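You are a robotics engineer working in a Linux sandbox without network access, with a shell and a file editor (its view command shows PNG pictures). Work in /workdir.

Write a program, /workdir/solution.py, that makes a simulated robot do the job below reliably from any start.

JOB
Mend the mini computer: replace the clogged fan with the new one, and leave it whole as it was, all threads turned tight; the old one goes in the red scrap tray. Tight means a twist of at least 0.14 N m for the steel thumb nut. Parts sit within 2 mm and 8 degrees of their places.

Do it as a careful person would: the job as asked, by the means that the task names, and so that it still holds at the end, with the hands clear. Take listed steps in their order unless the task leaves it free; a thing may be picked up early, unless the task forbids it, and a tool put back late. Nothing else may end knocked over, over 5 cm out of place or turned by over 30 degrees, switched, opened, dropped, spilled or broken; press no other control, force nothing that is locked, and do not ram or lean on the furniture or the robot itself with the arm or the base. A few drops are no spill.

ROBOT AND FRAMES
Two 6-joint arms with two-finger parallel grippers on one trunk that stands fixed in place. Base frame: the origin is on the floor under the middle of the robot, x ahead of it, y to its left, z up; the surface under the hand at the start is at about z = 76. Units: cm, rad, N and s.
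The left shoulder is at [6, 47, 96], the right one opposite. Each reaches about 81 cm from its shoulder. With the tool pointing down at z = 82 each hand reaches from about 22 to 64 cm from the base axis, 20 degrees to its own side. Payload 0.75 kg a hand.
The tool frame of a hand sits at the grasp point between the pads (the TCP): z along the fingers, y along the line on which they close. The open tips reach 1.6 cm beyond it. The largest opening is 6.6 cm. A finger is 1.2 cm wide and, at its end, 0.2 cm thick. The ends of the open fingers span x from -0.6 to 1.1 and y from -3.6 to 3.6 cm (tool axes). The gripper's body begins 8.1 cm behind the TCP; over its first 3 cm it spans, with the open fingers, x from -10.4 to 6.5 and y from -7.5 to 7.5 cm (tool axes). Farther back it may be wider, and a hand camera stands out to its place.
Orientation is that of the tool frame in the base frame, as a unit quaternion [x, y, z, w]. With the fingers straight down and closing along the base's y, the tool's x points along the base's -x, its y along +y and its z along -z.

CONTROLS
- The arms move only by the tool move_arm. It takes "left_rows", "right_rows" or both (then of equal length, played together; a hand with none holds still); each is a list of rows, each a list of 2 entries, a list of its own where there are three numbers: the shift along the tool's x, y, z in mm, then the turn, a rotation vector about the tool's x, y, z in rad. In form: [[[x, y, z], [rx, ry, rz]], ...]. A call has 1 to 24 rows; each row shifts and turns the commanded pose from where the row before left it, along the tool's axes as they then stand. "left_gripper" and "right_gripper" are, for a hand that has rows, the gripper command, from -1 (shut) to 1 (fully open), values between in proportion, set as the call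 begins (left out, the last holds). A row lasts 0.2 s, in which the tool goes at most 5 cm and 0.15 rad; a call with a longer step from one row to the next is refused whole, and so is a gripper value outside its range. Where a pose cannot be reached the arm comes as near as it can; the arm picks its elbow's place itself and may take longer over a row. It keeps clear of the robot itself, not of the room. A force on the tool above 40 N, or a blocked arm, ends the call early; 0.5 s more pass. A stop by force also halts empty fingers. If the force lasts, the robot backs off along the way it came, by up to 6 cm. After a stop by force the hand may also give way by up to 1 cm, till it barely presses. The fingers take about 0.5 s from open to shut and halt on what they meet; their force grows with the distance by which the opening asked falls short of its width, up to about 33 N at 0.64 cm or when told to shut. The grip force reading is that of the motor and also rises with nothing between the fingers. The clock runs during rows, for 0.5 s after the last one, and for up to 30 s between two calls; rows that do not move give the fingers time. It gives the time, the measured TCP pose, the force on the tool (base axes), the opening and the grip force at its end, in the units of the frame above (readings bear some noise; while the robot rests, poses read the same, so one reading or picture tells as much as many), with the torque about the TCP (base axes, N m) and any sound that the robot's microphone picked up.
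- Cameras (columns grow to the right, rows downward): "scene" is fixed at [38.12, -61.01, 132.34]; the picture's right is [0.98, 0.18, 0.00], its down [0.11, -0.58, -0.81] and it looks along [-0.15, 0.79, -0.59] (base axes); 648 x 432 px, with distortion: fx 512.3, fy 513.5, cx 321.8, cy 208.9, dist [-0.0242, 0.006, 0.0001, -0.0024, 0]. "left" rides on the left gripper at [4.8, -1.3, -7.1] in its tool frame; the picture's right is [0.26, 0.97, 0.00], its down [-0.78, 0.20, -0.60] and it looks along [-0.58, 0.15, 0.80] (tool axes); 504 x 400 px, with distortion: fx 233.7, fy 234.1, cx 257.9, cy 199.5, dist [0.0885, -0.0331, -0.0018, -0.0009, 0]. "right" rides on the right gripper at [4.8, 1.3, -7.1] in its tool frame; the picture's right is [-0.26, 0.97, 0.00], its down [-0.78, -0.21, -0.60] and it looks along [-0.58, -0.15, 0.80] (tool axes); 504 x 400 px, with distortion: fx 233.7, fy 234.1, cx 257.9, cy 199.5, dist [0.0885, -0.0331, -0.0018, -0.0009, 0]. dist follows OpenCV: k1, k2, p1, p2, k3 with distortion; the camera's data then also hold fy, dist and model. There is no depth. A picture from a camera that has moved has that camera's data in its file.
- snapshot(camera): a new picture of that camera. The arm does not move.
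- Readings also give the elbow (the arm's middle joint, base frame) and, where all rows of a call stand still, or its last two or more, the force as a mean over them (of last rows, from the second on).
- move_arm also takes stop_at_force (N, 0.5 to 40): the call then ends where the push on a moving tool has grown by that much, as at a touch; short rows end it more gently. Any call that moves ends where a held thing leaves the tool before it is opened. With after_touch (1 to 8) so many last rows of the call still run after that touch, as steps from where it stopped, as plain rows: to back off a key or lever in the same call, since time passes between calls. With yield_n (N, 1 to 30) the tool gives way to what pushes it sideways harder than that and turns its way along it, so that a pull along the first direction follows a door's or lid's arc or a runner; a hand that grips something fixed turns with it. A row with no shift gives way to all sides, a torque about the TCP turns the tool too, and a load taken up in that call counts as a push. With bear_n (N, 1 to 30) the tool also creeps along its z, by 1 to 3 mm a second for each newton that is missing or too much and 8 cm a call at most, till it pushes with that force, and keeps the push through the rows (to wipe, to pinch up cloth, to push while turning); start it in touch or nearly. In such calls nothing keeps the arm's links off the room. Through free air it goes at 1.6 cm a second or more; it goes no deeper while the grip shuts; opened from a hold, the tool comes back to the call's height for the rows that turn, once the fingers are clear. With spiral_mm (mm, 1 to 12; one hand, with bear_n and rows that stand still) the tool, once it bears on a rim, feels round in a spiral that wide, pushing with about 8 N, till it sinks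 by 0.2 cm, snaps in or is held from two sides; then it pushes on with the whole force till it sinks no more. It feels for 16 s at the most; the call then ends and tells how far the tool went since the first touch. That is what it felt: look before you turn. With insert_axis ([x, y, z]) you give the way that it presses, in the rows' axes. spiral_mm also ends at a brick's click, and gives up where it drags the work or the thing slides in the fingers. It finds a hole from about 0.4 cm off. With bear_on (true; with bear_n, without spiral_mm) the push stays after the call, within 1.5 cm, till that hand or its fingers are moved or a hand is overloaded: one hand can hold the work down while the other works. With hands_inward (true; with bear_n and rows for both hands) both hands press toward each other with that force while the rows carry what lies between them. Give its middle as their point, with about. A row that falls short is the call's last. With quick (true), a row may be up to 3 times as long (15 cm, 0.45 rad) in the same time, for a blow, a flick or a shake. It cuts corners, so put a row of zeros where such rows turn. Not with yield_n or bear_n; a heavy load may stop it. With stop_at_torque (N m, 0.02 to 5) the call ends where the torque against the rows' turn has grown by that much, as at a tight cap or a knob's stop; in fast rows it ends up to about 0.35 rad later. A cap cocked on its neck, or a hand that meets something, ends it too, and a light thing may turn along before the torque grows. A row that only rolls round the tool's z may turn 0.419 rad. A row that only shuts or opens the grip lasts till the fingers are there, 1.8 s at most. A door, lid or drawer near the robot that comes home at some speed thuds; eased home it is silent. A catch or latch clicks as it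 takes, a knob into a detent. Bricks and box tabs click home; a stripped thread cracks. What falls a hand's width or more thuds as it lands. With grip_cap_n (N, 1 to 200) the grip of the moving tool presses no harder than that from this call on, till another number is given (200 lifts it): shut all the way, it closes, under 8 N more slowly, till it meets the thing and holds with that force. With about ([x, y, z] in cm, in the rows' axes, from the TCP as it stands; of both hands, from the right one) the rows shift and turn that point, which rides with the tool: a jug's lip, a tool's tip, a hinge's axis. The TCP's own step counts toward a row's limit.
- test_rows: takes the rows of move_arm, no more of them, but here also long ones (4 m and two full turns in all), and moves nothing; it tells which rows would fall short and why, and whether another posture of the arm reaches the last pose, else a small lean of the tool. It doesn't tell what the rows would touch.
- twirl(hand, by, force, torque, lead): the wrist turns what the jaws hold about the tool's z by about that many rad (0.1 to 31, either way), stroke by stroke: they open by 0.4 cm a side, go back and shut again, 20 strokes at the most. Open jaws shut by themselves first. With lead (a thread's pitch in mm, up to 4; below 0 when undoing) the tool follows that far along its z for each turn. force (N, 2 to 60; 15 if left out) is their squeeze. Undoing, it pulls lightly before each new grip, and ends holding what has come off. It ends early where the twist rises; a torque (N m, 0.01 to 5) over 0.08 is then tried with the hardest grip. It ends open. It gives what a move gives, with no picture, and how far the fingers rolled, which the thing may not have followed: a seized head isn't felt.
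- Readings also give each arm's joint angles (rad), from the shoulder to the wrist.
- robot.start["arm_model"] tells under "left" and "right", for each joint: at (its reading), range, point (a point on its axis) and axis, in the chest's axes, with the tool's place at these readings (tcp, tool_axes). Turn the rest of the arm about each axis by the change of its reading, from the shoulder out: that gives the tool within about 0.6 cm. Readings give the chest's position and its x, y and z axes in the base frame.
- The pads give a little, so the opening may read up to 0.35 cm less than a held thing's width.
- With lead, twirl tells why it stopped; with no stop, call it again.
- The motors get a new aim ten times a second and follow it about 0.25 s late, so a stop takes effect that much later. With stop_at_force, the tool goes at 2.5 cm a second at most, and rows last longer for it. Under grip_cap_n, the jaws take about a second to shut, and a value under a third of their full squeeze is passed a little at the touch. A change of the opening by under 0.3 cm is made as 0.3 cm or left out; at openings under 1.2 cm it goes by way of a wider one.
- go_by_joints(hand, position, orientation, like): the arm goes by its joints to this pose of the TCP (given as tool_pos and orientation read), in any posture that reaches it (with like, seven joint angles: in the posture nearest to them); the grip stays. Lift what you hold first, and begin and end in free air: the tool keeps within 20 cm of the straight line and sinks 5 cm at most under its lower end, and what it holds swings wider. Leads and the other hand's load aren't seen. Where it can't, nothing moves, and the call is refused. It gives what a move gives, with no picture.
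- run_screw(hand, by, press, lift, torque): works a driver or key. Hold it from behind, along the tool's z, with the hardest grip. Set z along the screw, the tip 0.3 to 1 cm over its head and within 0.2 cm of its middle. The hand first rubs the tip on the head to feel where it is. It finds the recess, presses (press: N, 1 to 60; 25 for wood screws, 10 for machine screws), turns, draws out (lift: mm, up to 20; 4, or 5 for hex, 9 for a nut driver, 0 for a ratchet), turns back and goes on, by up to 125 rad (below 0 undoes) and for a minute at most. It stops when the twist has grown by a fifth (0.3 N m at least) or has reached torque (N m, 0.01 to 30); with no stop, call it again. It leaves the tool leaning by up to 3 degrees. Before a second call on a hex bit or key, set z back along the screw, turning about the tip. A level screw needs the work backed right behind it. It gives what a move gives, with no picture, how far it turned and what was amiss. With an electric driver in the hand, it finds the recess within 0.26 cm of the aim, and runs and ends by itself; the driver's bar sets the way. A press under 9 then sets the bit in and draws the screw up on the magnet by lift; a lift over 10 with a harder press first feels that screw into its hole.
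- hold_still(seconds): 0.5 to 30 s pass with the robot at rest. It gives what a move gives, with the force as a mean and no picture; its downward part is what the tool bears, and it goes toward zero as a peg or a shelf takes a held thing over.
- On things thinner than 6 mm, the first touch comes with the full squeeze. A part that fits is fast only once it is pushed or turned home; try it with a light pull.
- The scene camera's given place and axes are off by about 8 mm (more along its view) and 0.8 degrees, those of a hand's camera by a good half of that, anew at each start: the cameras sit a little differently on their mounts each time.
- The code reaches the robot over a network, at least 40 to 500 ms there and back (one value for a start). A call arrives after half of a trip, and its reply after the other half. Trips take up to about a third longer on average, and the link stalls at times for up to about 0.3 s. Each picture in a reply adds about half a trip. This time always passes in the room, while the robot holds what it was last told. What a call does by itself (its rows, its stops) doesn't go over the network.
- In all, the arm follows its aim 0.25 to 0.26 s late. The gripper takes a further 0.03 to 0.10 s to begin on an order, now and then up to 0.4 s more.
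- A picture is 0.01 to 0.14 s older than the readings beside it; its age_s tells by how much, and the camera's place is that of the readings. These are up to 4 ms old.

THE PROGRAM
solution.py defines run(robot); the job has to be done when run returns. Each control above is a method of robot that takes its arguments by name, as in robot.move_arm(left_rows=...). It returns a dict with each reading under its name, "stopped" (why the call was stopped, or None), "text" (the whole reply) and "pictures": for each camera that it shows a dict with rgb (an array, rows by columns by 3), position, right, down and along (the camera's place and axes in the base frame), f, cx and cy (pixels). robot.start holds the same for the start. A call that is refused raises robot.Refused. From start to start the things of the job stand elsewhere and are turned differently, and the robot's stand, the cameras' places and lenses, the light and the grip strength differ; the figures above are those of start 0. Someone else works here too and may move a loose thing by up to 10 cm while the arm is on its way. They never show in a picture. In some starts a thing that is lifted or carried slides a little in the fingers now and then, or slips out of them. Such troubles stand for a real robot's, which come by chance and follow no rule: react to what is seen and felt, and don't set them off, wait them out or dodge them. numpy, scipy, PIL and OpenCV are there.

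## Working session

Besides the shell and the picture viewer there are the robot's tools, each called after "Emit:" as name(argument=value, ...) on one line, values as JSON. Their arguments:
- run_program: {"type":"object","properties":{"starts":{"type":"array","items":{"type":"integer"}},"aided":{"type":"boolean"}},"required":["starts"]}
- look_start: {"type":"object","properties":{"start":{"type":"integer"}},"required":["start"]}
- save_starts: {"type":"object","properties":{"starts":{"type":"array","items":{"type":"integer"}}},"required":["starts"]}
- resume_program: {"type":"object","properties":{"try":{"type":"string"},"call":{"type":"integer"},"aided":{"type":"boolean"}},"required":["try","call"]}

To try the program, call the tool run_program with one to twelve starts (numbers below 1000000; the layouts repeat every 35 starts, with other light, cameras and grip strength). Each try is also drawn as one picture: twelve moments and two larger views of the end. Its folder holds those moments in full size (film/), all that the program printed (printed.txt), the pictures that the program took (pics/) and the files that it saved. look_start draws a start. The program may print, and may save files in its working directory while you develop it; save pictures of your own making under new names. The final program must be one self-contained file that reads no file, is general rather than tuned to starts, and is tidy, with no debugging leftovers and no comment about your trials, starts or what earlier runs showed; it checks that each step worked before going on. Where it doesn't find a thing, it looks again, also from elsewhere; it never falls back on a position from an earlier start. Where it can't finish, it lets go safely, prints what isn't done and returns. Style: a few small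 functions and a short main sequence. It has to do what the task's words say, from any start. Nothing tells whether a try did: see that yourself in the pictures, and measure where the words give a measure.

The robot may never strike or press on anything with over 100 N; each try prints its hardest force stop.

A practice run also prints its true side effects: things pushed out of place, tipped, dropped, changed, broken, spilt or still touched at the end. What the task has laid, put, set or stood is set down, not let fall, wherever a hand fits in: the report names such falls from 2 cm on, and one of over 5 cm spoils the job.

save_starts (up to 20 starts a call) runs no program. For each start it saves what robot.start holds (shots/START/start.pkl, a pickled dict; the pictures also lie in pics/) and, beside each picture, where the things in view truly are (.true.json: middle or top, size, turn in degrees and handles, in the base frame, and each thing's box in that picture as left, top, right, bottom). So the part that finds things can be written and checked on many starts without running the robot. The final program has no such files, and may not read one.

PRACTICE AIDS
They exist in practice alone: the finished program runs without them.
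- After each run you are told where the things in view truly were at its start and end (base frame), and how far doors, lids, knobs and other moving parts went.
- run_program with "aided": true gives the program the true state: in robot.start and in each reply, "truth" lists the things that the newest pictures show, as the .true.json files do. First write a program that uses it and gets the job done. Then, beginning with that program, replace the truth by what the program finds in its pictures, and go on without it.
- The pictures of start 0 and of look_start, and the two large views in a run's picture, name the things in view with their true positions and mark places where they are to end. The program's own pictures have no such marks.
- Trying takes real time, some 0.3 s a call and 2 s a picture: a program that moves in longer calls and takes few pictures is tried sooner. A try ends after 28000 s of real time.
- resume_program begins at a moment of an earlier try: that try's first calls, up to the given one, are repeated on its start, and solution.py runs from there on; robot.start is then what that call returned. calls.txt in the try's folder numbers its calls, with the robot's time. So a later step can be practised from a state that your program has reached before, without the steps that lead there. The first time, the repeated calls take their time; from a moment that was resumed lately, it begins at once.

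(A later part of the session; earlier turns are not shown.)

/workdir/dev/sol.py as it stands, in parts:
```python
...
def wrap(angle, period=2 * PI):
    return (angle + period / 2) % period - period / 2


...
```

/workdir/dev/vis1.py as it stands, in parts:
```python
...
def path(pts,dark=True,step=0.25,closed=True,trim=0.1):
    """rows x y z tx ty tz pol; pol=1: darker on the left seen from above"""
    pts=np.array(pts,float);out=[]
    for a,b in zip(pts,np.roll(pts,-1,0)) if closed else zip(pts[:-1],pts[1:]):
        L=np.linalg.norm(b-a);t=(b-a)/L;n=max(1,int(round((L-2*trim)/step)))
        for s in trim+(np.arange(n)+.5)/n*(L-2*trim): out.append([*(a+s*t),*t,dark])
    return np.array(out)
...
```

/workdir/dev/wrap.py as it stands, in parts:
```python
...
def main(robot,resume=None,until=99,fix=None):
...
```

```bash
cd /workdir; cat dev/src/h_job.py; cat dev/wrap.py
```

```text
# ---------------------------------------------------------------- the job

THREAD_TURN, THREAD_DEPTH = 39, .5
STROKE = 2.8
TIGHT = .14


def look_round(bench):
    """Find the things and the free parts of the top, and get to know both hands."""
    picture = bench.scene()
    bench.top.survey(picture, 200)
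    for thing in (bench.tray, bench.case, bench.new_fan):
        if not bench.spot(thing, picture):
            raise Trouble(f"the {thing.name} is not to be seen")
    for hand in sorted(bench.hands, key=lambda hand: hand is bench.nearest_hand(bench.case)):
        thing = bench.case if hand is bench.nearest_hand(bench.case) else min(
            (bench.case, bench.tray), key=lambda thing: norm(thing.place[:2] - hand.shoulder))
        for _ in bench.overlook(bench.use(hand), thing.place, 11):
            if not hand.calibrated:
                hand.calibrate()
            hand.grip(6.6)
            if hand.calibrated and hand.look(thing, 12, bench.others(thing)):
                bench.top.survey(hand.view(), 30)
        if not hand.calibrated:
            raise Trouble(f"the {hand.side} camera does not see its fingers")
        for x in (42, 28):
            bench.travel(hand, on_table((x, 26 * hand.sign, 0), 18) @ grasp(0, 0))
            bench.top.survey(hand.view(), 42)
    bench.home = bench.case.place


def places_near(bench, middle):
    """Places round a given one where the case has room, and how far from it they are."""
    shifts = np.array(list(itertools.product(range(-16, 17), range(-16, 17), np.arange(-10, 11) * .15)))
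    room = bench.room(bench.case, middle + shifts)
    return middle + shifts[room > 0], (norm(shifts * [1, 1, 6], axis=1) - np.minimum(room, 2))[room > 0]


def shift_case(bench, places, costs):
    """Set the case at the cheapest of these places; tells whether a hand was fit to."""
    case = bench.case
    hand, hold = bench.choose(case, lambda hand, hold: bench.best_place(hand, case, hold, places, costs)[0])
    if hand:
        place = bench.best_place(hand, case, hold, places, costs)[1]
        bench.take(hand, case, hold)
        bench.set_down(hand, place)
    return hand is not None


def suits(bench, hand, places, spare):
    """Where a hand reaches both studs from straight above, and the other hand one of them aslant."""
    studs = [places[:, :2] + end * STUD * np.c_[np.cos(places[:, 2]), np.sin(places[:, 2])] for end in (1, -1)]
    return ((norm(studs - hand.shoulder, axis=2).max(0) < 58.5 - spare)
            & (norm(studs - bench.other_hand(hand).shoulder, axis=2).min(0) < 72 - spare))


def bring_case_near(bench):
    """Move the case if the working hand does not reach it well. That is the hand with more room to put things aside."""
    parking, _ = bench.free_places(bench.lid, lambda places: 0)
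    hands = sorted(bench.hands, key=lambda hand: -(norm(parking[:, :2] - hand.shoulder, axis=1) < 56).sum())
    for hand in [bench.worker] if bench.worker else hands:
        places, costs = places_near(bench, bench.case.place)
        fit = suits(bench, hand, places, 2.5)
        if suits(bench, hand, bench.case.place[None], 0)[0] or shift_case(bench, places[fit], costs[fit]):
            bench.worker = hand
            return hand
    raise Trouble("the case cannot be brought within reach")


def over_stud(bench, end, height, along=.15):
    """The tool's pose, in the case's frame, round a nut that is this high above the lid, with the lid in the camera's view."""
    hand = bench.worker
    for turn in (.4, 0, .8, -.4, 1.2):
        pose = frame([end * STUD, 0, LID_TOP + height]) @ grasp(.35, (end < 0) * PI + hand.sign * turn, along=along)
        if hand.solve(bench.case.pose @ pose, roll=2.7) is not None:
            return pose
    raise Trouble("a nut is out of reach")


def regrip(bench, pose, angle):
    """Let go of the nut, centre the hand on it anew and take it again with the wrist at an angle."""
    hand = bench.worker
    hand.press(0)
    hand.grip(3.3)
    hand.roll(hand.roll_for(bench.case.pose @ pose))
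    bench.align(hand, bench.case, pose, .17)
    if angle is not None:
        hand.roll_to(angle)
    hand.grip(0)
    if not 1.7 < hand.opening < 2.3:
        raise Trouble("the fingers missed the nut")


def take_off_nut(bench, nut, end):
    if nut.place is not None:
        return
    hand, case = bench.use(bring_case_near(bench)), bench.case
    hand.grip(3.6)
    bench.approach(hand, case, over_stud(bench, end, 0), 1.7)
    bench.align(hand, case, over_stud(bench, end, 0), .17)
    for stroke in range(12):
        regrip(bench, over_stud(bench, end, THREAD_DEPTH * min(1, stroke / 7)), -STROKE)
        hand.press(6)
        hand.roll(2 * STROKE)
        if stroke >= 7:
            regrip(bench, over_stud(bench, end, THREAD_DEPTH), None)
            if lift_from_case(bench, nut, frame([end * STUD, 0, LID_TOP + THREAD_DEPTH]), 1.2):
                return bench.put_aside(hand)
    raise Trouble("a nut does not come off")


def lift_from_case(bench, part, seat, rise):
    """Grip a part and lift it off the case; if the case comes along, set it down again."""
    hand, low = bench.worker, bench.worker.pose
    bench.close_on(hand, part, bench.case.pose @ seat)
    hand.settle(raised(low, rise), .3, .3)
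    risen = hand.pose[2, 3] - low[2, 3]
    if risen > .6 * rise and hand.left_behind(bench.case, seat[:3, 3], risen):
        return True
    hand.go(low, .3, touching=True)
    hand.load = None
    return False


def take_off_lid(bench):
    if bench.lid.place is not None:
        return
    hand, case, lid = bench.use(bench.worker), bench.case, bench.lid
    pose = min((raised(hold, RIM) for hold in lid.grasps), key=lambda pose: bench.effort(hand, case.pose @ pose, case))
    hand.grip(6.6)
    bench.approach(hand, case, pose, 1.3)
    bench.align(hand, case, pose, .17)
    bench.close_on(hand, lid, raised(case.pose, RIM))
    case.edges = OPEN_CASE
    hand.settle(raised(hand.pose, 3.5), .3, .4)
    bench.put_aside(hand)


def plan_pull(bench):
    """Poses in the case's frame for the hand that pulls the fan and for the one that pinches a stud, well apart."""
    case, worker, helper, options = bench.case, bench.worker, bench.other_hand(bench.worker), []
    pulls = [grasp(SEAT + .35, yaw, tilt) for yaw in (PI / 2, -PI / 2) for tilt in (0, .25, -.25, .5, -.5)]
    pinches = [frame([end * STUD, 0, 3.6], [0, 0, yaw]) @ frame(turn=[0, PI + tilt, 0]) @ frame([-.38, 0, -1.1])
               for end in (1, -1) for yaw in np.arange(24) * PI / 12 for tilt in (.5, .65, .8, -.7, -.85, -1)]
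    pulls, pinches = ([pose for pose in poses if hand.reaches(case.pose @ pose, raised(case.pose @ pose, 6))
                       and bench.clearance(hand, case.pose @ pose, 5, case) > .2] for hand, poses in ((worker, pulls), (helper, pinches)))
    for pull, pinch in itertools.product(pulls, pinches):
        middles, radii = helper.spheres(pinch, .5)
        apart = min((norm(middles[:, None] - others, axis=2) - radii[:, None] - sizes).min()
                    for others, sizes in (worker.spheres(raised(pull, rise), 4.8) for rise in (0, 2, 4, 6)))
        if apart > -.3:
            options.append((min(apart, .8) - norm(pull[:2, 2]) + .5 * min(pinch[2, 0], 0), pull, pinch))
    if not options:
        raise Trouble("the hands cannot both get at the case")
    return max(options, key=lambda option: option[0])[1:]


def pull_old_fan(bench):
    """The fan is a push fit, so one hand holds the case down by a stud while the other pulls."""
    if bench.old_fan.place is not None:
        return
    case, worker = bench.case, bring_case_near(bench)
    helper, (pull, pinch) = bench.other_hand(worker), plan_pull(bench)
    bench.use(helper).grip(5)
    bench.approach(helper, case, pinch, 2.2)
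    helper.grip(2.4)
    helper.settle(case.pose @ pinch, .2, .5)
    helper.grip(0)
    if helper.opening < .2:
        raise Trouble("the fingers missed the stud")
    helper.press(6)
    worker.grip(4.8)
    bench.approach(worker, case, pull, 3, 3)
    bench.align(worker, case, raised(pull, 1.2), .15)
    bench.align(worker, case, pull, .2)
    if not lift_from_case(bench, bench.old_fan, frame([0, 0, SEAT]), 2):
        raise Trouble("the old fan does not come out")
    worker.go(raised(worker.pose, 3))
    helper.relax()
    helper.grip(1.6)
    helper.go(raised(helper.pose @ frame([0, 0, -2]), .7), .5)
    helper.go(helper.pose @ frame([0, 0, -7]))
    bench.rest(helper)


def scrap_old_fan(bench):
    fan, tray = bench.old_fan, bench.tray

    def into_tray(hand, hold):
        places = tray.place + np.outer(np.arange(24), [0, 0, PI / 12])
        return bench.best_place(hand, fan, hold, places, np.zeros(24), .4)

    for _ in range(5):
        if fan.place is not None and tray.distance(fan.pose[:3, 3]) == 0:
            return
        hand = next((hand for hand in bench.hands if hand.load), None)
        if hand is None:
            hand, hold = bench.choose(fan, lambda hand, hold: into_tray(hand, hold)[0])
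            if hand:
                bench.take(hand, fan, hold)
        place = hand and into_tray(hand, inv(hand.in_hand))[1]
        if place is None:
            bench.pass_on(fan, bench.nearest_hand(tray))
            continue
        pose = frame([0, 0, .4], [0, 0, place[2] - tray.place[2]])
        bench.approach(hand, tray, pose @ inv(hand.in_hand), 3)
        bench.set_down(hand, place_of(tray.pose @ pose), .4)
    raise Trouble("the old fan does not get to the tray")


def take_upright(bench, thing, fits=lambda hold: True):
    """Take a thing from straight above with the working hand, passing it nearer first if need be."""
    for _ in range(4):
        hand, hold = bench.choose(thing, lambda hand, hold: 0 if hand is bench.worker and hold[2, 2] < -.999 and fits(hold) else np.inf)
        if hand:
            return bench.take(hand, thing, hold)
        bench.pass_on(thing, bench.worker)
    raise Trouble(f"the {thing.name} does not get within reach")


def fit_new_fan(bench):
    hand, case, fan = bench.worker, bench.case, bench.new_fan
    take_upright(bench, fan)
    seats = [frame([0, 0, SEAT], [0, 0, quarter * PI / 2]) for quarter in range(4)]
    seat = min((seat for seat in seats if abs((seat @ inv(hand.in_hand))[0, 1]) > .7),
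               key=lambda seat: abs(hand.roll_for(case.pose @ seat @ inv(hand.in_hand)) + hand.spin * hand.angles[5]))
    bench.approach(hand, case, seat @ inv(hand.in_hand), 3.3)
    for _ in range(3):
        hand.check_load()
        bench.align(hand, case, raised(seat, 1.4) @ inv(hand.in_hand), .15)
        bench.align(hand, case, raised(seat, .7) @ inv(hand.in_hand), .1)
        hand.go(case.pose @ seat @ inv(hand.in_hand), .25, touching=True)
        hand.heard = ""
        for force in (12, 17, 20, 23, 26, 26):
            hand.press(force)
            if "snap" in hand.heard:
                return bench.release(hand, 4.5)
        hand.press(0)
    raise Trouble("the new fan does not snap in")


def search_pattern(spacing):
    """Offsets in rings round a point."""
    return [np.zeros(2)] + [ring * spacing * np.array([np.cos(a), np.sin(a)]) for ring in (1, 2) for a in np.arange(6 * ring) * PI * 5 / (3 * ring)]


def put_on_lid(bench):
    """The held lid hides the case, so it is lined up crosswise and rolled back; then it tries for the studs, a little apart each time."""
    hand, case, lid = bench.worker, bench.case, bench.lid
    take_upright(bench, lid, lambda hold: hand.solve(case.pose @ raised(hold, RIM), roll=2.9) is not None)

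    def holding(offset, height):
        return frame([*offset, height]) @ inv(hand.in_hand)

    turn = -1.25 * np.sign(hand.spin * hand.solve(case.pose @ holding((0, 0), RIM))[5])
    across = frame(turn=[0, 0, -turn])
    bench.approach(hand, case, holding((0, 0), STUD_TOP) @ across, 1.2, 0)
    for offset in search_pattern(.14):
        hand.check_load()
        bench.align(hand, case, holding(offset, STUD_TOP + .6) @ across, .08)
        hand.roll(hand.roll_for(case.pose @ holding(offset, STUD_TOP + .6)))
        for depth in (-.1, .4, .9):
            hand.go(case.pose @ holding(offset, STUD_TOP - depth), .25, touching=True)
            ends = apply(hand.check_load(), [[STUD, 0, 0], [-STUD, 0, 0]])[:, 2] - TABLE
            if ends.max() > STUD_TOP - depth + .45:
                break
        else:
            hand.go(raised(hand.pose, RIM - .2 - ends.mean()), .3, touching=True)
            case.edges = SHUT_CASE
            return bench.release(hand, 4)
        hand.relax()
        hand.settle(raised(hand.pose, STUD_TOP + .6 - ends.min()), .2, .3)
        hand.roll(turn)
    raise Trouble("the lid does not go over the studs")


def put_on_nut(bench, nut, end):
    hand, case = bench.worker, bench.case
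    take_upright(bench, nut)
    hand.check_load()

    def holding(offset, height):
        pose = frame([*offset, 0]) @ over_stud(bench, end, height - LID_TOP, 0)
        return pose @ frame([0, 0, 1.95] - hand.in_hand[:3, 3])

    bench.approach(hand, case, holding((0, 0), STUD_TOP), 1.5)
    for offset in search_pattern(.15):
        hand.check_load()
        bench.align(hand, case, holding(offset, STUD_TOP + .35), .08)
        hand.go(case.pose @ holding(offset, STUD_TOP - .55), .25, touching=True)
        hand.look(case)
        if hand.check_load()[2, 3] < TABLE + STUD_TOP - .3:
            hand.load = None
            hand.relax()
            return
        hand.relax()
        hand.go(raised(hand.pose, .5), .3)
    raise Trouble("a nut does not go on its stud")


def tighten_nut(bench, end):
    """Run the nut down in quick strokes, then turn it in small steps, bearing on the case, till the twist is enough."""
    hand = bench.worker
    for stroke in range(6):
        regrip(bench, over_stud(bench, end, THREAD_DEPTH * (1 - stroke / 7)), STROKE)
        hand.press(8)
        if hand.roll(-2 * STROKE, stop_at_torque=.12):
            break
    for _ in range(5):
        regrip(bench, over_stud(bench, end, 0, .2), STROKE)
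        hand.press(13)
        twists = []
        while hand.spin * hand.wanted[5] > -STROKE:
            hand.roll(-.12 if twists and twists[-1] > .05 else -.25)
            twists.append(-hand.twist - .08)
            if twists[-1] > 1.5 * TIGHT or (max(twists) > .09 and max(twists[-3:]) < max(twists[:-3], default=0) + .01):
                break
        if max(twists) > 1.2 * TIGHT:
            hand.press(0)
            hand.grip(3.6)
            hand.settle(raised(hand.pose, 4), .5, 1)
            return
    raise Trouble("a nut does not get tight")


def put_case_back(bench):
    shift = bench.case.place - bench.home
    if norm(shift[:2]) > 3 or abs(shift[2]) > .35:
        if not shift_case(bench, *places_near(bench, bench.home)):
            raise Trouble("the case cannot be put back")


def recover(bench):
    """After trouble: set down what is still held, note what has slipped away, and lift the hands clear."""
    for hand in bench.hands:
        thing = hand.load
        if thing and abs(hand.opening - thing.size[1]) > .6:
            thing.place, thing.height, hand.load = place_of(hand.pose @ hand.in_hand), 0.0, None
        if hand.load:
            bench.put_aside(hand)
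        else:
            hand.relax()
            hand.grip(hand.opening + 1)
            hand.go(raised(hand.pose, max(0, TABLE + 8 - hand.pose[2, 3])), 1)


def attempt(bench, step, *arguments):
    for tries_left in (3, 2, 1, 0):
        try:
            return step(bench, *arguments)
        except (Trouble, bench.robot.Refused) as trouble:
            print(f"{step.__name__}: {trouble}")
            recover(bench)
            if not tries_left:
                raise


def run(robot):
    bench = Bench(robot)
    first, second = bench.nuts
    steps = [(look_round,), (take_off_nut, first, 1), (take_off_nut, second, -1), (take_off_lid,),
             (pull_old_fan,), (scrap_old_fan,), (fit_new_fan,), (put_on_lid,),
             (put_on_nut, first, 1), (tighten_nut, 1), (put_on_nut, second, -1), (tighten_nut, -1), (put_case_back,)]
    for done, step in enumerate(steps):
        try:
            attempt(bench, *step)
        except (Trouble, robot.Refused):
            print("Not done:", ", ".join(step[0].__name__.replace("_", " ") for step in steps[done:]))
            break
    for hand in bench.hands:
        bench.rest(hand)
"""Dev harness: logging, truth errors, checkpoints."""
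import sys,pickle,os,time,functools,traceback
sys.path.insert(0,'/workdir/dev')
import sol
from sol import *
from dbg import draw
G=dict(n=0,t=0,truth=[],depth=0,looks=[],reply=None)
LOG=None
def log(*a):
    print('%4d %6.1f '%(G['n'],G['t'])+'  '*G['depth']+' '.join(str(np.round(x,2)) if isinstance(x,(np.ndarray,float)) else str(x) for x in a),file=LOG,flush=True)
class Proxy:
    def __init__(s,r): s.r=r;s.start=r.start;s.Refused=r.Refused
    def __getattr__(s,name):
        f=getattr(s.r,name)
        def g(**k):
            G['n']+=1
            try: r=f(**k)
            except s.Refused as e: log('REFUSED',name,e);raise
            if name=='hold_still': log('hold',k)
            G['t']=r.get('t',G['t']) or G['t']
            if 'truth' in r and name=='snapshot': G['truth']=r['truth']
            if name!='snapshot': G['reply']=r
            h=[l for l in r['text'].split('\n') if 'heard' in l]
            if h or r['stopped']: log('!!',name,h,r['stopped'],[k for k in r if 'heard' in k or 'sound' in k])
            return r
        return g
NAMES={'case':'mini computer case','lid':'vented lid','nut':'steel thumb nut','old fan':'clogged fan','new fan':'new fan','tray':'red scrap tray'}
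def tr(thing,pose):
    t=[x for x in G['truth'] if x['name']==NAMES[thing.name] and 'centre' in x]
    if not t: return None
    t=min(t,key=lambda x:norm(np.array(x['centre'][:2])-pose[:2,3]))
    return t
def err(thing,pose):
    t=tr(thing,pose)
    if not t: return ''
    d=pose[:3,3]-[*t['centre'][:2],t['foot_top_z'][0]]
    return 'err %s %.1f tilt %s'%(np.round(d,2),np.degrees(wrap(place_of(pose)[2]-np.radians(t['yaw']),thing.period or 1e-9)),t['tilt'])
last={}
def keep(cls,name):
    f=getattr(cls,name)
    def g(*a,**k):
        last[name]=r=f(*a,**k);return r
    setattr(cls,name,g)
def save_pic(p,M,T,text):
    os.makedirs('v',exist_ok=True)
    cv2.imwrite('v/%04d.jpg'%G['n'],draw(p,M,T,2,text='%d %s'%(G['n'],text)),[1,85])
    G['looks'].append((G['n'],text,{k:v for k,v in p.shot.items() if k!='rgb'},p.camera,T,G['truth']))
def score_of(p,M,T):
    px,n,way,w,seen=p.find_edges(M,T,1.5)
    return w@np.exp(-.5*(way/.7)**2)/max(seen.sum(),.4*p.faces(M,inv(T)[:3,3]).sum()+1),seen.sum()
def nm(x):
    return x.side if isinstance(x,Hand) else x.name if isinstance(x,Thing) else x if isinstance(x,(int,float,str)) else np.round(x[:3,3],2) if isinstance(x,np.ndarray) and x.shape==(4,4) else np.round(x,2) if isinstance(x,np.ndarray) and x.size<4 else ''
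def trace(owner,name,after=None):
    f=getattr(owner,name)
    @functools.wraps(f)
    def g(*a,**k):
        if not after: log(name,*[nm(x) for x in a])
        G['depth']+=1
        try: r=f(*a,**k)
        finally: G['depth']-=1
        if after: after(r,*a,**k)
        return r
    setattr(owner,name,g)
def after_look(r,hand,thing,*a,**k):
    p=last['view'];T=inv(hand.pose@hand.mount)@thing.pose;s,n=score_of(p,thing.edges,T)
    log('look',hand.side,thing.name,bool(r),'s %.2f n %d'%(s,n),thing.place,err(thing,thing.pose),'tool',(inv(thing.pose)@hand.pose)[:3,3])
    save_pic(p,thing.edges,T,'%s %.2f'%(thing.name,s))
def after_load(r,hand,*a,**k):
    p=last['view'];T=inv(hand.mount)@hand.in_hand;s,n=score_of(p,hand.load.edges,T)
    log('load',hand.side,hand.load.name,'s %.2f n %d'%(s,n),hand.in_hand[:3,3],'at',r[:3,3],'tilt %.1f'%np.degrees(np.arccos(min(1,r[2,2]))),err(hand.load,r))
    save_pic(p,hand.load.edges,T,'held %s %.2f'%(hand.load.name,s))
def force(h): r=G['reply'];return r[h.side+'_ft_force'][2]
def install():
    keep(Hand,'view')
    def record(name):
        f=getattr(Hand,name)
        def g(h,*a,**k):
            import copy
            r,h.robot=h.robot,None;st=copy.deepcopy((h,a));h.robot=r
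            out=f(h,*a,**k);st[0].angles=h.angles.copy();G.setdefault('calls',[]).append((G['n'],name,*st));return out
        setattr(Hand,name,g)
    record('look');record('check_load');record('left_behind')
    trace(Hand,'left_behind',lambda r,*a:log('left_behind',r,a[-1]))
    trace(Hand,'look',after_look);trace(Hand,'check_load',after_load)
    trace(Hand,'calibrate',lambda r,h:log('calibrate',h.side,h.calibrated,h.mount[:3,3]))
    trace(Arm,'press',lambda r,h,f:log('press',h.side,f,'F',force(h),'z %.2f'%h.pose[2,3]))
    trace(Arm,'grip',lambda r,h,f:log('grip',h.side,f,h.opening))
    trace(Arm,'roll',lambda r,h,f,**k:log('roll',h.side,float(f),r,'tw %.3f'%h.twist,'F',force(h),'q6 %.2f'%h.angles[5],'z %.2f'%h.pose[2,3]))
    for owner,names in ((Bench,'rest find approach take set_down park pass_on release spot'),(sol,'regrip lift_from_case shift_case bring_case_near take_upright recover plan_pull')):
        for n in names.split():
            if hasattr(owner,n): trace(owner,n)
    extra=globals().get('EXTRA')
    f=sol.attempt
    def attempt(bench,step,*a):
        G['step']=G.get('step',-1)+1
        if G['step']<G.get('skip',0): return
        if G['step']>=G.get('until',99): raise SystemExit
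        robot=bench.robot;bench.robot=None
        for h in bench.hands:h.robot=None
        os.makedirs('ck',exist_ok=True);pickle.dump((bench,G['n']),open('ck/%d.pkl'%G['step'],'wb'))
        bench.robot=robot
        for h in bench.hands:h.robot=robot
        log('=== STEP',G['step'],step.__name__);G.setdefault('marks',[]).append('%d:%d'%(G['step'],G['n']))
        return f(bench,step,*a)
    sol.attempt=attempt
    sol.print=lambda *a:(print(G['n'],*a),log('PRINT',*a))
def main(robot,resume=None,until=99,fix=None):
    global LOG
    LOG=open('log.txt','w');install();robot=Proxy(robot);G['until']=until;t0=time.process_time()
    if resume:
        bench,G['n']=pickle.load(open('/workdir/runs/%s/ck/%d.pkl'%resume,'rb'));G['skip']=resume[1]
        bench.robot=robot
        for h in bench.hands:h.robot=robot
        if fix: fix(bench)
        sol.Bench.__new__=lambda cls,*a:bench;sol.Bench.__init__=lambda *a:None
    try: sol.run(robot)
    except SystemExit: pass
    except Exception: traceback.print_exc(limit=-4,file=sys.stdout);log(traceback.format_exc())
    finally:
        pickle.dump(G['looks'],open('looks.pkl','wb'));pickle.dump(G.get('calls'),open('calls.pkl','wb'))
        print('calls',G['n'],'t',G['t'],'cpu %.0f'%(time.process_time()-t0),' '.join(G.get('marks',[])))
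```

```bash
cd /workdir/dev; cat dry.py; cat dbg.py; cat ed.py; cat vv.py; cat build.py; nproc; free -g
```

```text
"""Kinematic dry run of the planner on a layout: perfect arms, perfect sight."""
import sys,traceback
from dbg import *
import sol
def build(s,seed=0,verbose=False):
    rng=np.random.default_rng(s+100*seed)
    def t(n):
        for cam in ('scene','left','right'):
            x=true(s,cam,n)
            if x: return np.r_[x['centre'][:2],np.radians(x['yaw'])]
    D=on_table(t('empty white reel'))@inv(on_table((53.5,-9.5,np.radians(-70))))
    clutter=[]
    for n,pl,size in (('reel',(53.5,-9.5,0),(5,5,2.4)),('mug',(63,-17,0),(7.8,7.8,9.5)),('handle',(60.3,-21.7,1.05),(4,1.5,8)),('scale',(71,3,0),(22,17,2.1)),('iron',(66.1,34.4,0),(6,18,4.9)),('holder',(59.5,46.5,0),(6,8,1.7)),('stain',(58,18,0),(4,5,0)),('bottle',(77,-18,0),(7,7,21))):
        c=Thing(n,None,size,PI);c.place=place_of(D@on_table(pl));clutter.append(c)
    class R:
        start=start(s)
        class Refused(Exception):pass
    b=Bench(R());b.truth=dict(case=t('mini computer case'),tray=t('red scrap tray'));b.truth['new fan']=t('new fan');b.notes=[];b.hits={};b.clutter=clutter
    loc=apply(inv(D),b.top.cells);bare=(loc[...,0]>30.5)&(loc[...,1]>-24.5)
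    for c in clutter: bare&=b.top.distance(c)>.5
    b.top.bare=bare
    def send(h,rows,aim,**o):
        k=o.get(h.side+'_gripper')
        if k is not None: h.opening=(k+1)*3.3 if k>-1 else b.want
        a0=h.angles.copy();h.aim=aim.copy();h.angles=h.wanted.copy();h.heard+='snap';h.twist=-.5;b.calls=getattr(b,'calls',0)+1
        return False
    def route(h,goal,step=2.5):
        r=Arm.route(h,goal,step)
        for q in r:
            P=h.forward(q);m,rad=h.spheres(P,h.opening)
            pts=apply(P@h.in_hand,h.load.corners()) if h.load else m[:0]
            for c in clutter+b.others():
                if c.size[2]==0: continue
                d=(c.distance(m)-rad)[0 if c in clutter else 4:].min()
                if len(pts) and c in clutter: d=min(d,c.distance(pts).min()-.01)
                if d<0: b.hits[b.step,h.side,c.name]=min(round(d,1),b.hits.get((b.step,h.side,c.name),0))
            o=b.other_hand(h);m2,r2=o.spheres(o.pose,o.opening);d=(norm(m[:,None]-m2,axis=2)-rad[:,None]-r2).min()
            if d<-.5: b.hits[b.step,'hands']=min(round(d,1),b.hits.get((b.step,'hands'),0))
            if norm(apply(P,[0,0,-20])[:2])<21: b.hits[b.step,'trunk']=1
        return r
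    for h in b.hands:
        h.send=functools.partial(send,h);h.route=functools.partial(route,h);h.calibrated=True;h.view=lambda *a,**k:None
        h.look=lambda *a,**k:True;h.left_behind=lambda *a:True
        def load(h=h): return h.pose@h.in_hand
        h.check_load=load
    b.top.survey=lambda *a:None;b.scene=lambda:[b.rest(h) for h in b.hands] and None
    def spot(thing,p): thing.place=b.truth[thing.name];return True
    b.spot=spot;b.want=1.93
    f=b.close_on
    def close_on(h,th,pose):
        b.want=th.size[1]-.12;f(h,th,pose);b.want=1.93
    b.close_on=close_on
    g=b.set_down
    def set_down(h,place,*a):
        n=h.load.name;g(h,place,*a);b.notes.append('%s:%s(%d,%d)'%(h.side[0],n,*place[:2]))
    b.set_down=set_down
    rg=sol.regrip
    def wander(end,sign):
        a=sign*rng.uniform(0,.4);P=b.case.pose@frame([-end*2,0,0])@frame(rng.normal(0,.3,3)*[1,1,0],[0,0,a])@frame([end*2,0,0]);b.case.place=np.r_[place_of(P)[:2],b.case.place[2]+a]
    b.wander=wander
    return b
def dry(s,seed=0):
    b=build(s,seed)
    orig=sol.attempt
    def attempt(bench,step,*a):
        b.step=step.__name__;r=orig(bench,step,*a)
        if b.step=='take_off_nut': b.wander(a[-1],1)
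        if b.step=='tighten_nut': b.wander(a[-1],-1)
        return r
    sol.attempt=attempt;B=sol.Bench;sol.Bench=lambda r:b;sol.print=lambda *a:b.notes.append('!'+' '.join(a)[:70])
    pp=sol.plan_pull
    def plan(bench):
        r=pp(bench);b.notes.append('pull%.1f/%.1f'%(r[0][2,0],r[1][2,0]));return r
    sol.plan_pull=plan
    try: sol.run(b.robot)
    except Exception as e: b.notes.append('CRASH '+b.step+' '+repr(e)+str(traceback.extract_tb(e.__traceback__)[-1].lineno))
    sol.attempt=orig;sol.Bench=B;sol.plan_pull=pp
    return '%d %s %s %s'%(s,b.worker and b.worker.side[0],' '.join(b.notes),b.hits or '')
if __name__=='__main__':
    from multiprocessing import Pool
    seed=int(sys.argv[1]);ss=[int(x) for x in sys.argv[3:]] or range(35)
    with Pool(2) as p:
        for r in p.starmap(dry,[(s,seed) for s in ss]):
            if sys.argv[2]=='all' or '!' in r or '{' in r or 'CRASH' in r: print(r.replace('np.float64',''))
import sys,time,json,pickle,os;sys.path.insert(0,'/workdir/dev')
from sol import *
np.set_printoptions(precision=2,suppress=True,linewidth=200)
def draw(p,M=None,T=None,sc=2,gam=.8,crop=None,text=''):
    im=cv2.resize((255*(p.shot['rgb'][...,::-1]/255)**gam).astype(np.uint8),None,fx=sc,fy=sc,interpolation=cv2.INTER_CUBIC)
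    if M is not None:
        px,n,way,w,seen=p.find_edges(M,T,1.5)
        for u,a,b,c in zip(px,way,w,seen):
            if c: cv2.circle(im,tuple(np.round((u+.5)*sc-.5).astype(int).tolist()),1,(0,255,0) if b>.4 and abs(a)<.8 else (255,0,255),-1)
        if crop:
            c=np.round(p.project(T[:3,3])*sc).astype(int);k=int(crop*sc);im=cv2.copyMakeBorder(im,k,k,k,k,0);c=np.clip(c,0,np.array(im.shape[1::-1])-2*k);im=im[c[1]:c[1]+2*k,c[0]:c[0]+2*k].copy()
    cv2.putText(im,text,(4,16),0,.55,(0,255,255),2)
    return im
def sheet(ims,cols):
    ims=list(ims)
    while len(ims)%cols: ims.append(0*ims[0])
    cv2.imwrite('/workdir/dev/o.png',np.vstack([np.hstack(ims[i:i+cols]) for i in range(0,len(ims),cols)]))
def start(s): return pickle.load(open(f'/workdir/shots/{s}/start.pkl','rb'))
def true(s,cam,n):
    t=[x for x in json.load(open(f'/workdir/shots/{s}/pics/000_{cam}.true.json'))['things'] if x['name']==n and 'centre' in x]
    return t and t[0]
SD=np.array([1,1,1.5,.06,.06,.1])
def fit6(p,M,T0,reach=5,SD=SD):
    f=lambda x:T0@frame((SD*x)[:3],(SD*x)[3:]);sc,x,_=p.fit(M,f,np.zeros(6),reach);return sc,f(x)

import glob,functools
@functools.lru_cache(None)
def index(run):
    d=glob.glob('/workdir/runs/'+run)[0]
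    ns=[int(l.split()[0]) for l in open(d+'/calls.txt') if 'snapshot' in l]
    fs=sorted((f for f in glob.glob(d+'/pics/*.png') if not os.path.basename(f).startswith('000')),key=lambda f:int(os.path.basename(f).split('_')[0]))
    return d,dict(zip(ns[::-1],fs[::-1]))
def shot(run,n):
    f=index(run)[1][n];j=json.load(open(f[:-4]+'.json'));j['rgb']=cv2.imread(f)[...,::-1];return j
def looks(run): return pickle.load(open(index(run)[0]+'/looks.pkl','rb'))
def ck(run,k): return pickle.load(open(index(run)[0]+'/ck/%d.pkl'%k,'rb'))[0]
def mapim(b,marks=(),sc=2):
    im=cv2.cvtColor((b.top.bare*160+40).astype(np.uint8),cv2.COLOR_GRAY2BGR)
    for t in b.others(): im[b.top.distance(t)<.1]=(0,140,255)
    for h in b.hands: im[np.abs(norm(b.top.cells[...,:2]-h.shoulder,axis=2)-58)<.15]=(255,0,0)
    for m in marks: im[tuple(((np.array(m[:2])-b.top.CORNER)/.25).astype(int))]=(0,0,255)
    return cv2.resize(im[::-1,::-1],None,fx=sc,fy=sc,interpolation=cv2.INTER_NEAREST)
def sub(f,a,b,n=1):
    f='/workdir/dev/src/'+[x for x in __import__('os').listdir('/workdir/dev/src') if x.startswith(f)][0];s=open(f).read()
    assert s.count(a)>=1,('missing',a)
    assert n==0 or s.count(a)==n,('count',s.count(a),a)
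    open(f,'w').write(s.replace(a,b))
def cut(f,a,b,new):
    f='/workdir/dev/src/'+[x for x in __import__('os').listdir('/workdir/dev/src') if x.startswith(f)][0];s=open(f).read()
    i=s.index(a);j=s.index(b,i+1) if b else len(s);open(f,'w').write(s[:i]+new+s[j:])
import sys,cv2,numpy as np,glob
run=glob.glob('/workdir/runs/'+sys.argv[1])[0];sc=float(sys.argv[2]);cols=int(sys.argv[3])
ims=[cv2.resize(cv2.imread('%s/v/%04d.jpg'%(run,int(n)))[:620],None,fx=sc,fy=sc,interpolation=cv2.INTER_AREA) for n in sys.argv[4:]]
while len(ims)%cols: ims.append(0*ims[0])
cv2.imwrite('/workdir/dev/o.png',np.vstack([np.hstack(ims[i:i+cols]) for i in range(0,len(ims),cols)]))
import glob,sys
open('/workdir/dev/sol.py','w').write(''.join(open(f).read() for f in sorted(glob.glob('/workdir/dev/src/*.py'))))
2
               total        used        free      shared  buff/cache   available
Mem:               3           0           3           0           0           3
Swap:              0           0           0
```

View /workdir/start0/pics/000_scene.png

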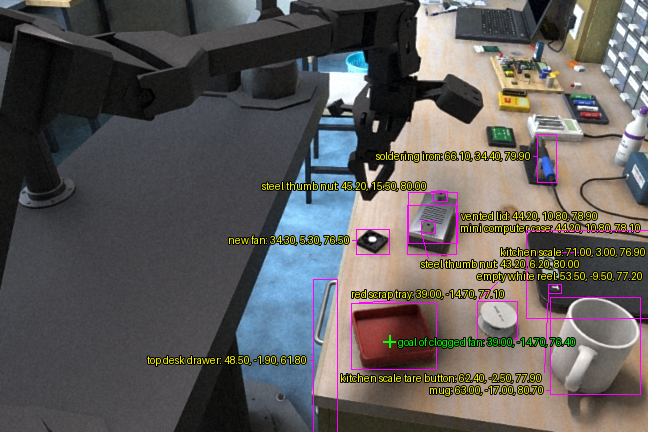

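```bash
cd /workdir; cat > solution.py <<'E'
import sys
sys.path.insert(0,'/workdir/dev')
import wrap
def run(robot):
    wrap.main(robot)
E
cd dev; python build.py; python -c "import wrap"
```

```text
(no output)
```

Emit:
run_program(starts=[0,1,2,3,7,11], aided=true)

```text
start 0: the program ran to its end; ended at 1392 s after 729 calls; force stops 0; side effects: none; picture: runs/034_start0/film.png
truly, at the start (base frame, cm): mini computer case middle [44.2, 10.8, 78.1], turned -102.0 degrees; vented lid middle [44.2, 10.8, 78.9], turned -102.0 degrees; new fan middle [34.3, 5.3, 76.5], turned 152.0 degrees; steel thumb nut middle [45.2, 15.5, 80.0], turned -102.0 degrees; steel thumb nut middle [43.2, 6.2, 80.0], turned -102.0 degrees; clogged fan middle [44.2, 10.8, 77.9], turned -102.0 degrees; red scrap tray top [39.0, -14.7, 76.4], turned -72.0 degrees; red scrap tray middle [39.0, -14.7, 77.1], turned -72.0 degrees; empty white reel middle [53.5, -9.5, 77.2], turned -70.0 degrees; kitchen scale tare button middle [62.4, -2.5, 77.9], slid to -0.0 (shut 0.0, open 0.2); mug middle [63.0, -17.0, 80.7], turned -120.0 degrees; top desk drawer middle [48.5, -1.9, 61.8], slid to 0.0 (shut 0.0, open 36.0); soldering iron middle [66.1, 34.4, 79.9], turned -90.0 degrees; kitchen scale middle [71.0, 3.0, 76.9], turned -90.0 degrees
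truly, at the end (base frame, cm): mini computer case middle [39.2, 15.0, 78.1], turned -104.0 degrees; vented lid middle [39.2, 14.9, 78.9], turned -103.0 degrees; new fan middle [39.2, 15.0, 77.9], turned -14.0 degrees; steel thumb nut middle [40.3, 19.7, 80.0], turned 77.0 degrees; steel thumb nut middle [38.0, 10.3, 80.0], turned -128.0 degrees; clogged fan middle [39.2, -14.6, 76.9], turned 94.0 degrees; red scrap tray top [39.0, -14.7, 76.4], turned -72.0 degrees; red scrap tray middle [39.0, -14.7, 77.1], turned -72.0 degrees; empty white reel middle [53.5, -9.5, 77.2], turned -70.0 degrees; green practice board middle [59.5, 46.5, 77.4], turned -90.0 degrees; steel board holder middle [59.5, 46.5, 76.7], turned -90.0 degrees; soldering iron middle [66.1, 34.4, 79.9], turned -90.0 degrees
truly, parts that move: kitchen scale tare button slides from 0 (shut) to 2 (open) mm: -0 at the start, -0 to -0 on the way, -0 at the end; top desk drawer slides from 0 (shut) to 360 (open) mm: 0 at the start, 0 to 0 on the way, 0 at the end; middle desk drawer slides from 0 (shut) to 360 (open) mm: 0 at the start, 0 to 0 on the way, 0 at the end
311 pull_old_fan: the case is out of sight
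calls 729 t 1391.9 cpu 66 0:0 1:47 2:156 3:261 4:285 5:351 6:386 7:422 8:477 9:498 10:590 11:617 12:709

start 1: the program ran to its end; ended at 890 s after 577 calls; force stops 0; side effects: none; picture: runs/034_start1/film.png
truly, at the start (base frame, cm): mini computer case middle [44.2, 12.5, 78.1], turned -12.0 degrees; vented lid middle [44.2, 12.5, 78.9], turned -12.0 degrees; new fan middle [42.9, 2.7, 76.5], turned -175.0 degrees; steel thumb nut middle [39.5, 13.5, 80.0], turned -12.0 degrees; steel thumb nut middle [48.9, 11.5, 80.0], turned -12.0 degrees; clogged fan middle [44.2, 12.5, 77.9], turned -12.0 degrees; red scrap tray top [35.0, -19.0, 76.4], turned -85.0 degrees; red scrap tray middle [35.0, -19.0, 77.1], turned -85.0 degrees; empty white reel middle [48.5, -14.5, 77.2], turned -70.0 degrees; kitchen scale tare button middle [57.4, -7.5, 77.9], slid to -0.0 (shut 0.0, open 0.2); mug middle [58.0, -22.0, 80.7], turned -120.0 degrees; soldering iron middle [61.1, 29.4, 79.9], turned -90.0 degrees; green practice board middle [54.5, 41.5, 77.4], turned -90.0 degrees; steel board holder middle [54.5, 41.5, 76.7], turned -90.0 degrees; soldering iron rest middle [61.0, 31.0, 78.3], turned -90.0 degrees; kitchen scale middle [66.0, -2.0, 76.9], turned -90.0 degrees
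truly, at the end (base frame, cm): mini computer case middle [44.0, 12.9, 78.1], turned -5.0 degrees; vented lid middle [48.6, 22.3, 76.4], turned -114.0 degrees; new fan middle [44.0, 12.9, 77.9], turned -95.0 degrees; steel thumb nut middle [29.7, 19.8, 76.6], turned -163.0 degrees; steel thumb nut middle [42.5, 21.9, 76.6], turned -140.0 degrees; clogged fan middle [34.9, -19.8, 76.9], turned 101.0 degrees; red scrap tray top [35.0, -19.0, 76.4], turned -85.0 degrees; red scrap tray middle [35.0, -19.0, 77.1], turned -85.0 degrees; empty white reel middle [48.5, -14.5, 77.2], turned -70.0 degrees; mug middle [58.0, -22.0, 80.7], turned -120.0 degrees; kitchen scale tare button middle [57.4, -7.5, 77.9], slid to -0.0 (shut 0.0, open 0.2)
truly, parts that move: kitchen scale tare button slides from 0 (shut) to 2 (open) mm: -0 at the start, -0 to -0 on the way, -0 at the end; top desk drawer slides from 0 (shut) to 360 (open) mm: 0 at the start, 0 to 0 on the way, 0 at the end; soldering switch slides from 0 (shut) to 12 (open) mm: 0 at the start, 0 to 0 on the way, 0 at the end
387 scrap_old_fan: stopped in row 10 (right hand): the held thing left the tool; the commanded pose is now the measured one
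474 put_on_lid: stopped in row 12 (left hand): the held thing left the tool; the commanded pose is now the measured one
507 put_on_lid: stopped in row 17 (left hand): the held thing left the tool; the commanded pose is now the measured one
539 put_on_lid: the case is not where it was
570 put_on_lid: stopped in row 8 (left hand): the held thing left the tool; the commanded pose is now the measured one
576 Not done: put on lid, put on nut, tighten nut, put on nut, tighten nut, put case back
calls 577 t 889.9 cpu 72 0:0 1:49 2:183 3:285 4:307 5:350 6:393 7:440

start 2: the program ran to its end; ended at 1074 s after 753 calls; force stops 0; side effects: none; picture: runs/034_start2/film.png
truly, at the start (base frame, cm): mini computer case middle [39.5, 15.7, 78.1], turned -61.0 degrees; vented lid middle [39.5, 15.7, 78.9], turned -61.0 degrees; new fan middle [44.5, -1.5, 76.5], turned -24.0 degrees; steel thumb nut middle [37.2, 19.9, 80.0], turned -61.0 degrees; steel thumb nut middle [41.9, 11.5, 80.0], turned -61.0 degrees; clogged fan middle [39.5, 15.7, 77.9], turned -61.0 degrees; red scrap tray top [41.7, -17.9, 76.4], turned -78.0 degrees; red scrap tray middle [41.7, -17.9, 77.1], turned -78.0 degrees; soldering iron middle [66.1, 34.5, 79.9], turned -90.0 degrees; empty white reel middle [53.5, -9.5, 77.2], turned -70.0 degrees; soldering iron rest middle [66.0, 36.0, 78.3], turned -90.0 degrees; green practice board middle [59.5, 46.5, 77.4], turned -90.0 degrees; steel board holder middle [59.5, 46.5, 76.7], turned -90.0 degrees; kitchen scale tare button middle [62.4, -2.5, 77.9], slid to -0.0 (shut 0.0, open 0.2); mug middle [63.0, -17.0, 80.7], turned -120.0 degrees
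truly, at the end (base frame, cm): mini computer case middle [37.8, 17.4, 78.1], turned -85.0 degrees; vented lid middle [37.9, 17.4, 78.9], turned -85.0 degrees; new fan middle [37.8, 17.4, 77.9], turned 95.0 degrees; steel thumb nut middle [37.4, 22.2, 80.0], turned -140.0 degrees; steel thumb nut middle [38.2, 12.6, 80.0], turned -142.0 degrees; clogged fan middle [41.8, -17.7, 76.9], turned 87.0 degrees; red scrap tray top [41.7, -17.9, 76.4], turned -78.0 degrees; red scrap tray middle [41.7, -17.9, 77.1], turned -78.0 degrees; empty white reel middle [53.5, -9.5, 77.2], turned -70.0 degrees; green practice board middle [59.5, 46.5, 77.4], turned -90.0 degrees; steel board holder middle [59.5, 46.5, 76.7], turned -90.0 degrees; soldering iron middle [66.1, 34.5, 79.9], turned -90.0 degrees; soldering iron rest middle [66.0, 36.0, 78.3], turned -90.0 degrees
truly, parts that move: kitchen scale tare button slides from 0 (shut) to 2 (open) mm: -0 at the start, -0 to -0 on the way, -0 at the end; top desk drawer slides from 0 (shut) to 360 (open) mm: 0 at the start, 0 to 0 on the way, 0 at the end; second bay contact spring slides from 0 (shut) to 2 (open) mm: -0 at the start, -0 to -0 on the way, -0 at the end; soldering switch slides from 0 (shut) to 12 (open) mm: 0 at the start, 0 to 0 on the way, 0 at the end
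calls 753 t 1073.6 cpu 68 0:0 1:47 2:166 3:266 4:287 5:326 6:366 7:442 8:489 9:520 10:630 11:657 12:751

start 3: the program ran to its end; ended at 535 s after 321 calls; force stops 0; side effects: empty reel was pushed out of place; picture: runs/034_start3/film.png
truly, at the start (base frame, cm): mini computer case middle [42.7, 7.8, 78.1], turned -86.0 degrees; vented lid middle [42.7, 7.8, 78.9], turned -86.0 degrees; new fan middle [29.6, 9.8, 76.5], turned -67.0 degrees; steel thumb nut middle [42.4, 12.6, 80.0], turned -86.0 degrees; steel thumb nut middle [43.0, 3.0, 80.0], turned -86.0 degrees; red scrap tray top [33.8, -6.8, 76.4], turned -109.0 degrees; red scrap tray middle [33.8, -6.8, 77.1], turned -109.0 degrees; empty white reel middle [48.5, -4.5, 77.2], turned -70.0 degrees; mug middle [58.0, -12.0, 80.7], turned -120.0 degrees; kitchen scale tare button middle [57.4, 2.5, 77.9], slid to -0.0 (shut 0.0, open 0.2); lid middle [72.0, -13.0, 97.0], turned -70.0 degrees; water bottle middle [72.0, -13.0, 86.6], turned -70.0 degrees; top desk drawer middle [43.5, 3.1, 61.8], slid to 0.0 (shut 0.0, open 36.0); kitchen scale middle [66.0, 8.0, 76.9], turned -90.0 degrees
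truly, at the end (base frame, cm): mini computer case middle [47.3, 1.9, 78.1], turned 164.0 degrees; vented lid middle [47.3, 1.9, 78.9], turned 164.0 degrees; new fan middle [29.6, 9.8, 76.5], turned -67.0 degrees; steel thumb nut middle [51.9, 0.6, 80.0], turned 164.0 degrees; steel thumb nut middle [33.8, 17.5, 76.6], turned -91.0 degrees; red scrap tray top [33.3, -9.9, 76.4], turned -110.0 degrees; red scrap tray middle [33.3, -9.9, 77.1], turned -110.0 degrees; soldering iron middle [61.1, 39.4, 79.9], turned -90.0 degrees; soldering iron rest middle [61.0, 41.0, 78.3], turned -90.0 degrees; mug middle [58.0, -12.0, 80.7], turned -120.0 degrees
truly, parts that move: kitchen scale tare button slides from 0 (shut) to 2 (open) mm: -0 at the start, -0 to -0 on the way, -0 at the end; top desk drawer slides from 0 (shut) to 360 (open) mm: 0 at the start, 0 to 0 on the way, 0 at the end; soldering switch slides from 0 (shut) to 12 (open) mm: 0 at the start, 0 to 0 on the way, 0 at the end; middle desk drawer slides from 0 (shut) to 360 (open) mm: 0 at the start, 0 to 0 on the way, 0 at the end
159 take_off_nut: the case is out of sight
187 take_off_nut: the case is out of sight
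296 take_off_nut: the case cannot be brought within reach
302 take_off_nut: the case cannot be brought within reach
308 take_off_nut: the case cannot be brought within reach
314 take_off_nut: the case cannot be brought within reach
320 Not done: take off nut, take off lid, pull old fan, scrap old fan, fit new fan, put on lid, put on nut, tighten nut, put on nut, tighten nut, put case back
calls 321 t 535.1 cpu 29 0:0 1:47 2:296

start 7: the program ran to its end; ended at 120 s after 60 calls; force stops 0; side effects: none; picture: runs/034_start7/film.png
truly, at the start (base frame, cm): mini computer case middle [37.9, -5.2, 78.1], turned -82.0 degrees; vented lid middle [37.9, -5.2, 78.9], turned -82.0 degrees; new fan middle [49.6, 12.5, 76.5], turned -59.0 degrees; steel thumb nut middle [37.2, -0.5, 80.0], turned -82.0 degrees; steel thumb nut middle [38.5, -10.0, 80.0], turned -82.0 degrees; clogged fan middle [37.9, -5.2, 77.9], turned -82.0 degrees; red scrap tray top [52.5, -3.3, 76.4], turned -163.0 degrees; empty white reel middle [53.5, -19.5, 77.2], turned -70.0 degrees; red scrap tray middle [52.5, -3.3, 77.1], turned -163.0 degrees; mug middle [63.0, -27.0, 80.7], turned -120.0 degrees; kitchen scale tare button middle [62.4, -12.5, 77.9], slid to -0.0 (shut 0.0, open 0.2); top desk drawer middle [48.5, -11.9, 61.8], slid to 0.0 (shut 0.0, open 36.0); kitchen scale middle [71.0, -7.0, 76.9], turned -90.0 degrees; water bottle middle [77.0, -28.0, 86.6], turned -70.0 degrees
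truly, at the end (base frame, cm): mini computer case middle [37.9, -5.2, 78.1], turned -82.0 degrees; vented lid middle [37.9, -5.2, 78.9], turned -82.0 degrees; new fan middle [49.6, 12.5, 76.5], turned -59.0 degrees; steel thumb nut middle [37.2, -0.5, 80.0], turned -82.0 degrees; steel thumb nut middle [38.5, -10.0, 80.0], turned -82.0 degrees; clogged fan middle [37.9, -5.2, 77.9], turned -82.0 degrees; red scrap tray top [52.5, -3.3, 76.4], turned -163.0 degrees; empty white reel middle [53.5, -19.5, 77.2], turned -70.0 degrees; mug middle [63.0, -27.0, 80.7], turned -120.0 degrees; red scrap tray middle [52.5, -3.3, 77.1], turned -163.0 degrees
truly, parts that move: kitchen scale tare button slides from 0 (shut) to 2 (open) mm: -0 at the start, -0 to -0 on the way, -0 at the end; top desk drawer slides from 0 (shut) to 360 (open) mm: 0 at the start, 0 to 0 on the way, 0 at the end
16 look_round: the left camera does not see its fingers
38 look_round: the left camera does not see its fingers
47 look_round: the case is not to be seen
54 look_round: the case is not to be seen
60 Not done: look round, take off nut, take off nut, take off lid, pull old fan, scrap old fan, fit new fan, put on lid, put on nut, tighten nut, put on nut, tighten nut, put case back
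calls 60 t 120.3 cpu 19 0:0

start 11: the program ran to its end; ended at 1156 s after 685 calls; force stops 0; side effects: none; picture: runs/034_start11/film.png
truly, at the start (base frame, cm): mini computer case middle [40.9, 7.1, 78.1], turned -105.0 degrees; vented lid middle [40.9, 7.1, 78.9], turned -105.0 degrees; new fan middle [30.5, 7.4, 76.5], turned 158.0 degrees; steel thumb nut middle [42.1, 11.7, 80.0], turned -105.0 degrees; steel thumb nut middle [39.7, 2.4, 80.0], turned -105.0 degrees; clogged fan middle [40.9, 7.1, 77.9], turned -105.0 degrees; red scrap tray top [38.2, -12.2, 76.4], turned -83.0 degrees; red scrap tray middle [38.2, -12.2, 77.1], turned -83.0 degrees; empty white reel middle [48.5, -4.5, 77.2], turned -70.0 degrees; mug middle [58.0, -12.0, 80.7], turned -120.0 degrees; kitchen scale tare button middle [57.4, 2.5, 77.9], slid to -0.0 (shut 0.0, open 0.2); soldering iron middle [61.1, 39.5, 79.9], turned -90.0 degrees; kitchen scale middle [66.0, 8.0, 76.9], turned -90.0 degrees; water bottle middle [72.0, -13.0, 86.6], turned -70.0 degrees; soldering iron rest middle [61.0, 41.0, 78.3], turned -90.0 degrees; soldering iron lead middle [72.3, 26.6, 76.6]
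truly, at the end (base frame, cm): mini computer case middle [39.2, 7.5, 78.1], turned -90.0 degrees; vented lid middle [36.5, 27.2, 76.4], turned -180.0 degrees; new fan middle [39.2, 7.5, 77.9], turned 0.0 degrees; steel thumb nut middle [33.7, 16.1, 76.6], turned 40.0 degrees; steel thumb nut middle [39.7, 19.0, 76.6], turned 178.0 degrees; clogged fan middle [38.1, -11.9, 76.9], turned 172.0 degrees; red scrap tray top [38.3, -12.1, 76.4], turned -83.0 degrees; red scrap tray middle [38.3, -12.1, 77.1], turned -83.0 degrees; empty white reel middle [48.5, -4.5, 77.2], turned -70.0 degrees; mug middle [58.0, -12.0, 80.7], turned -120.0 degrees
truly, parts that move: kitchen scale tare button slides from 0 (shut) to 2 (open) mm: -0 at the start, -0 to -0 on the way, -0 at the end; top desk drawer slides from 0 (shut) to 360 (open) mm: 0 at the start, 0 to 0 on the way, 0 at the end; middle desk drawer slides from 0 (shut) to 360 (open) mm: 0 at the start, 0 to 0 on the way, 0 at the end
444 put_on_lid: a pose is out of reach
527 put_on_lid: the lid does not get within reach
603 put_on_lid: the lid does not get within reach
677 put_on_lid: the lid does not get within reach
683 Not done: put on lid, put on nut, tighten nut, put on nut, tighten nut, put case back
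calls 685 t 1155.7 cpu 76 0:0 1:47 2:154 3:269 4:293 5:338 6:389 7:427
```

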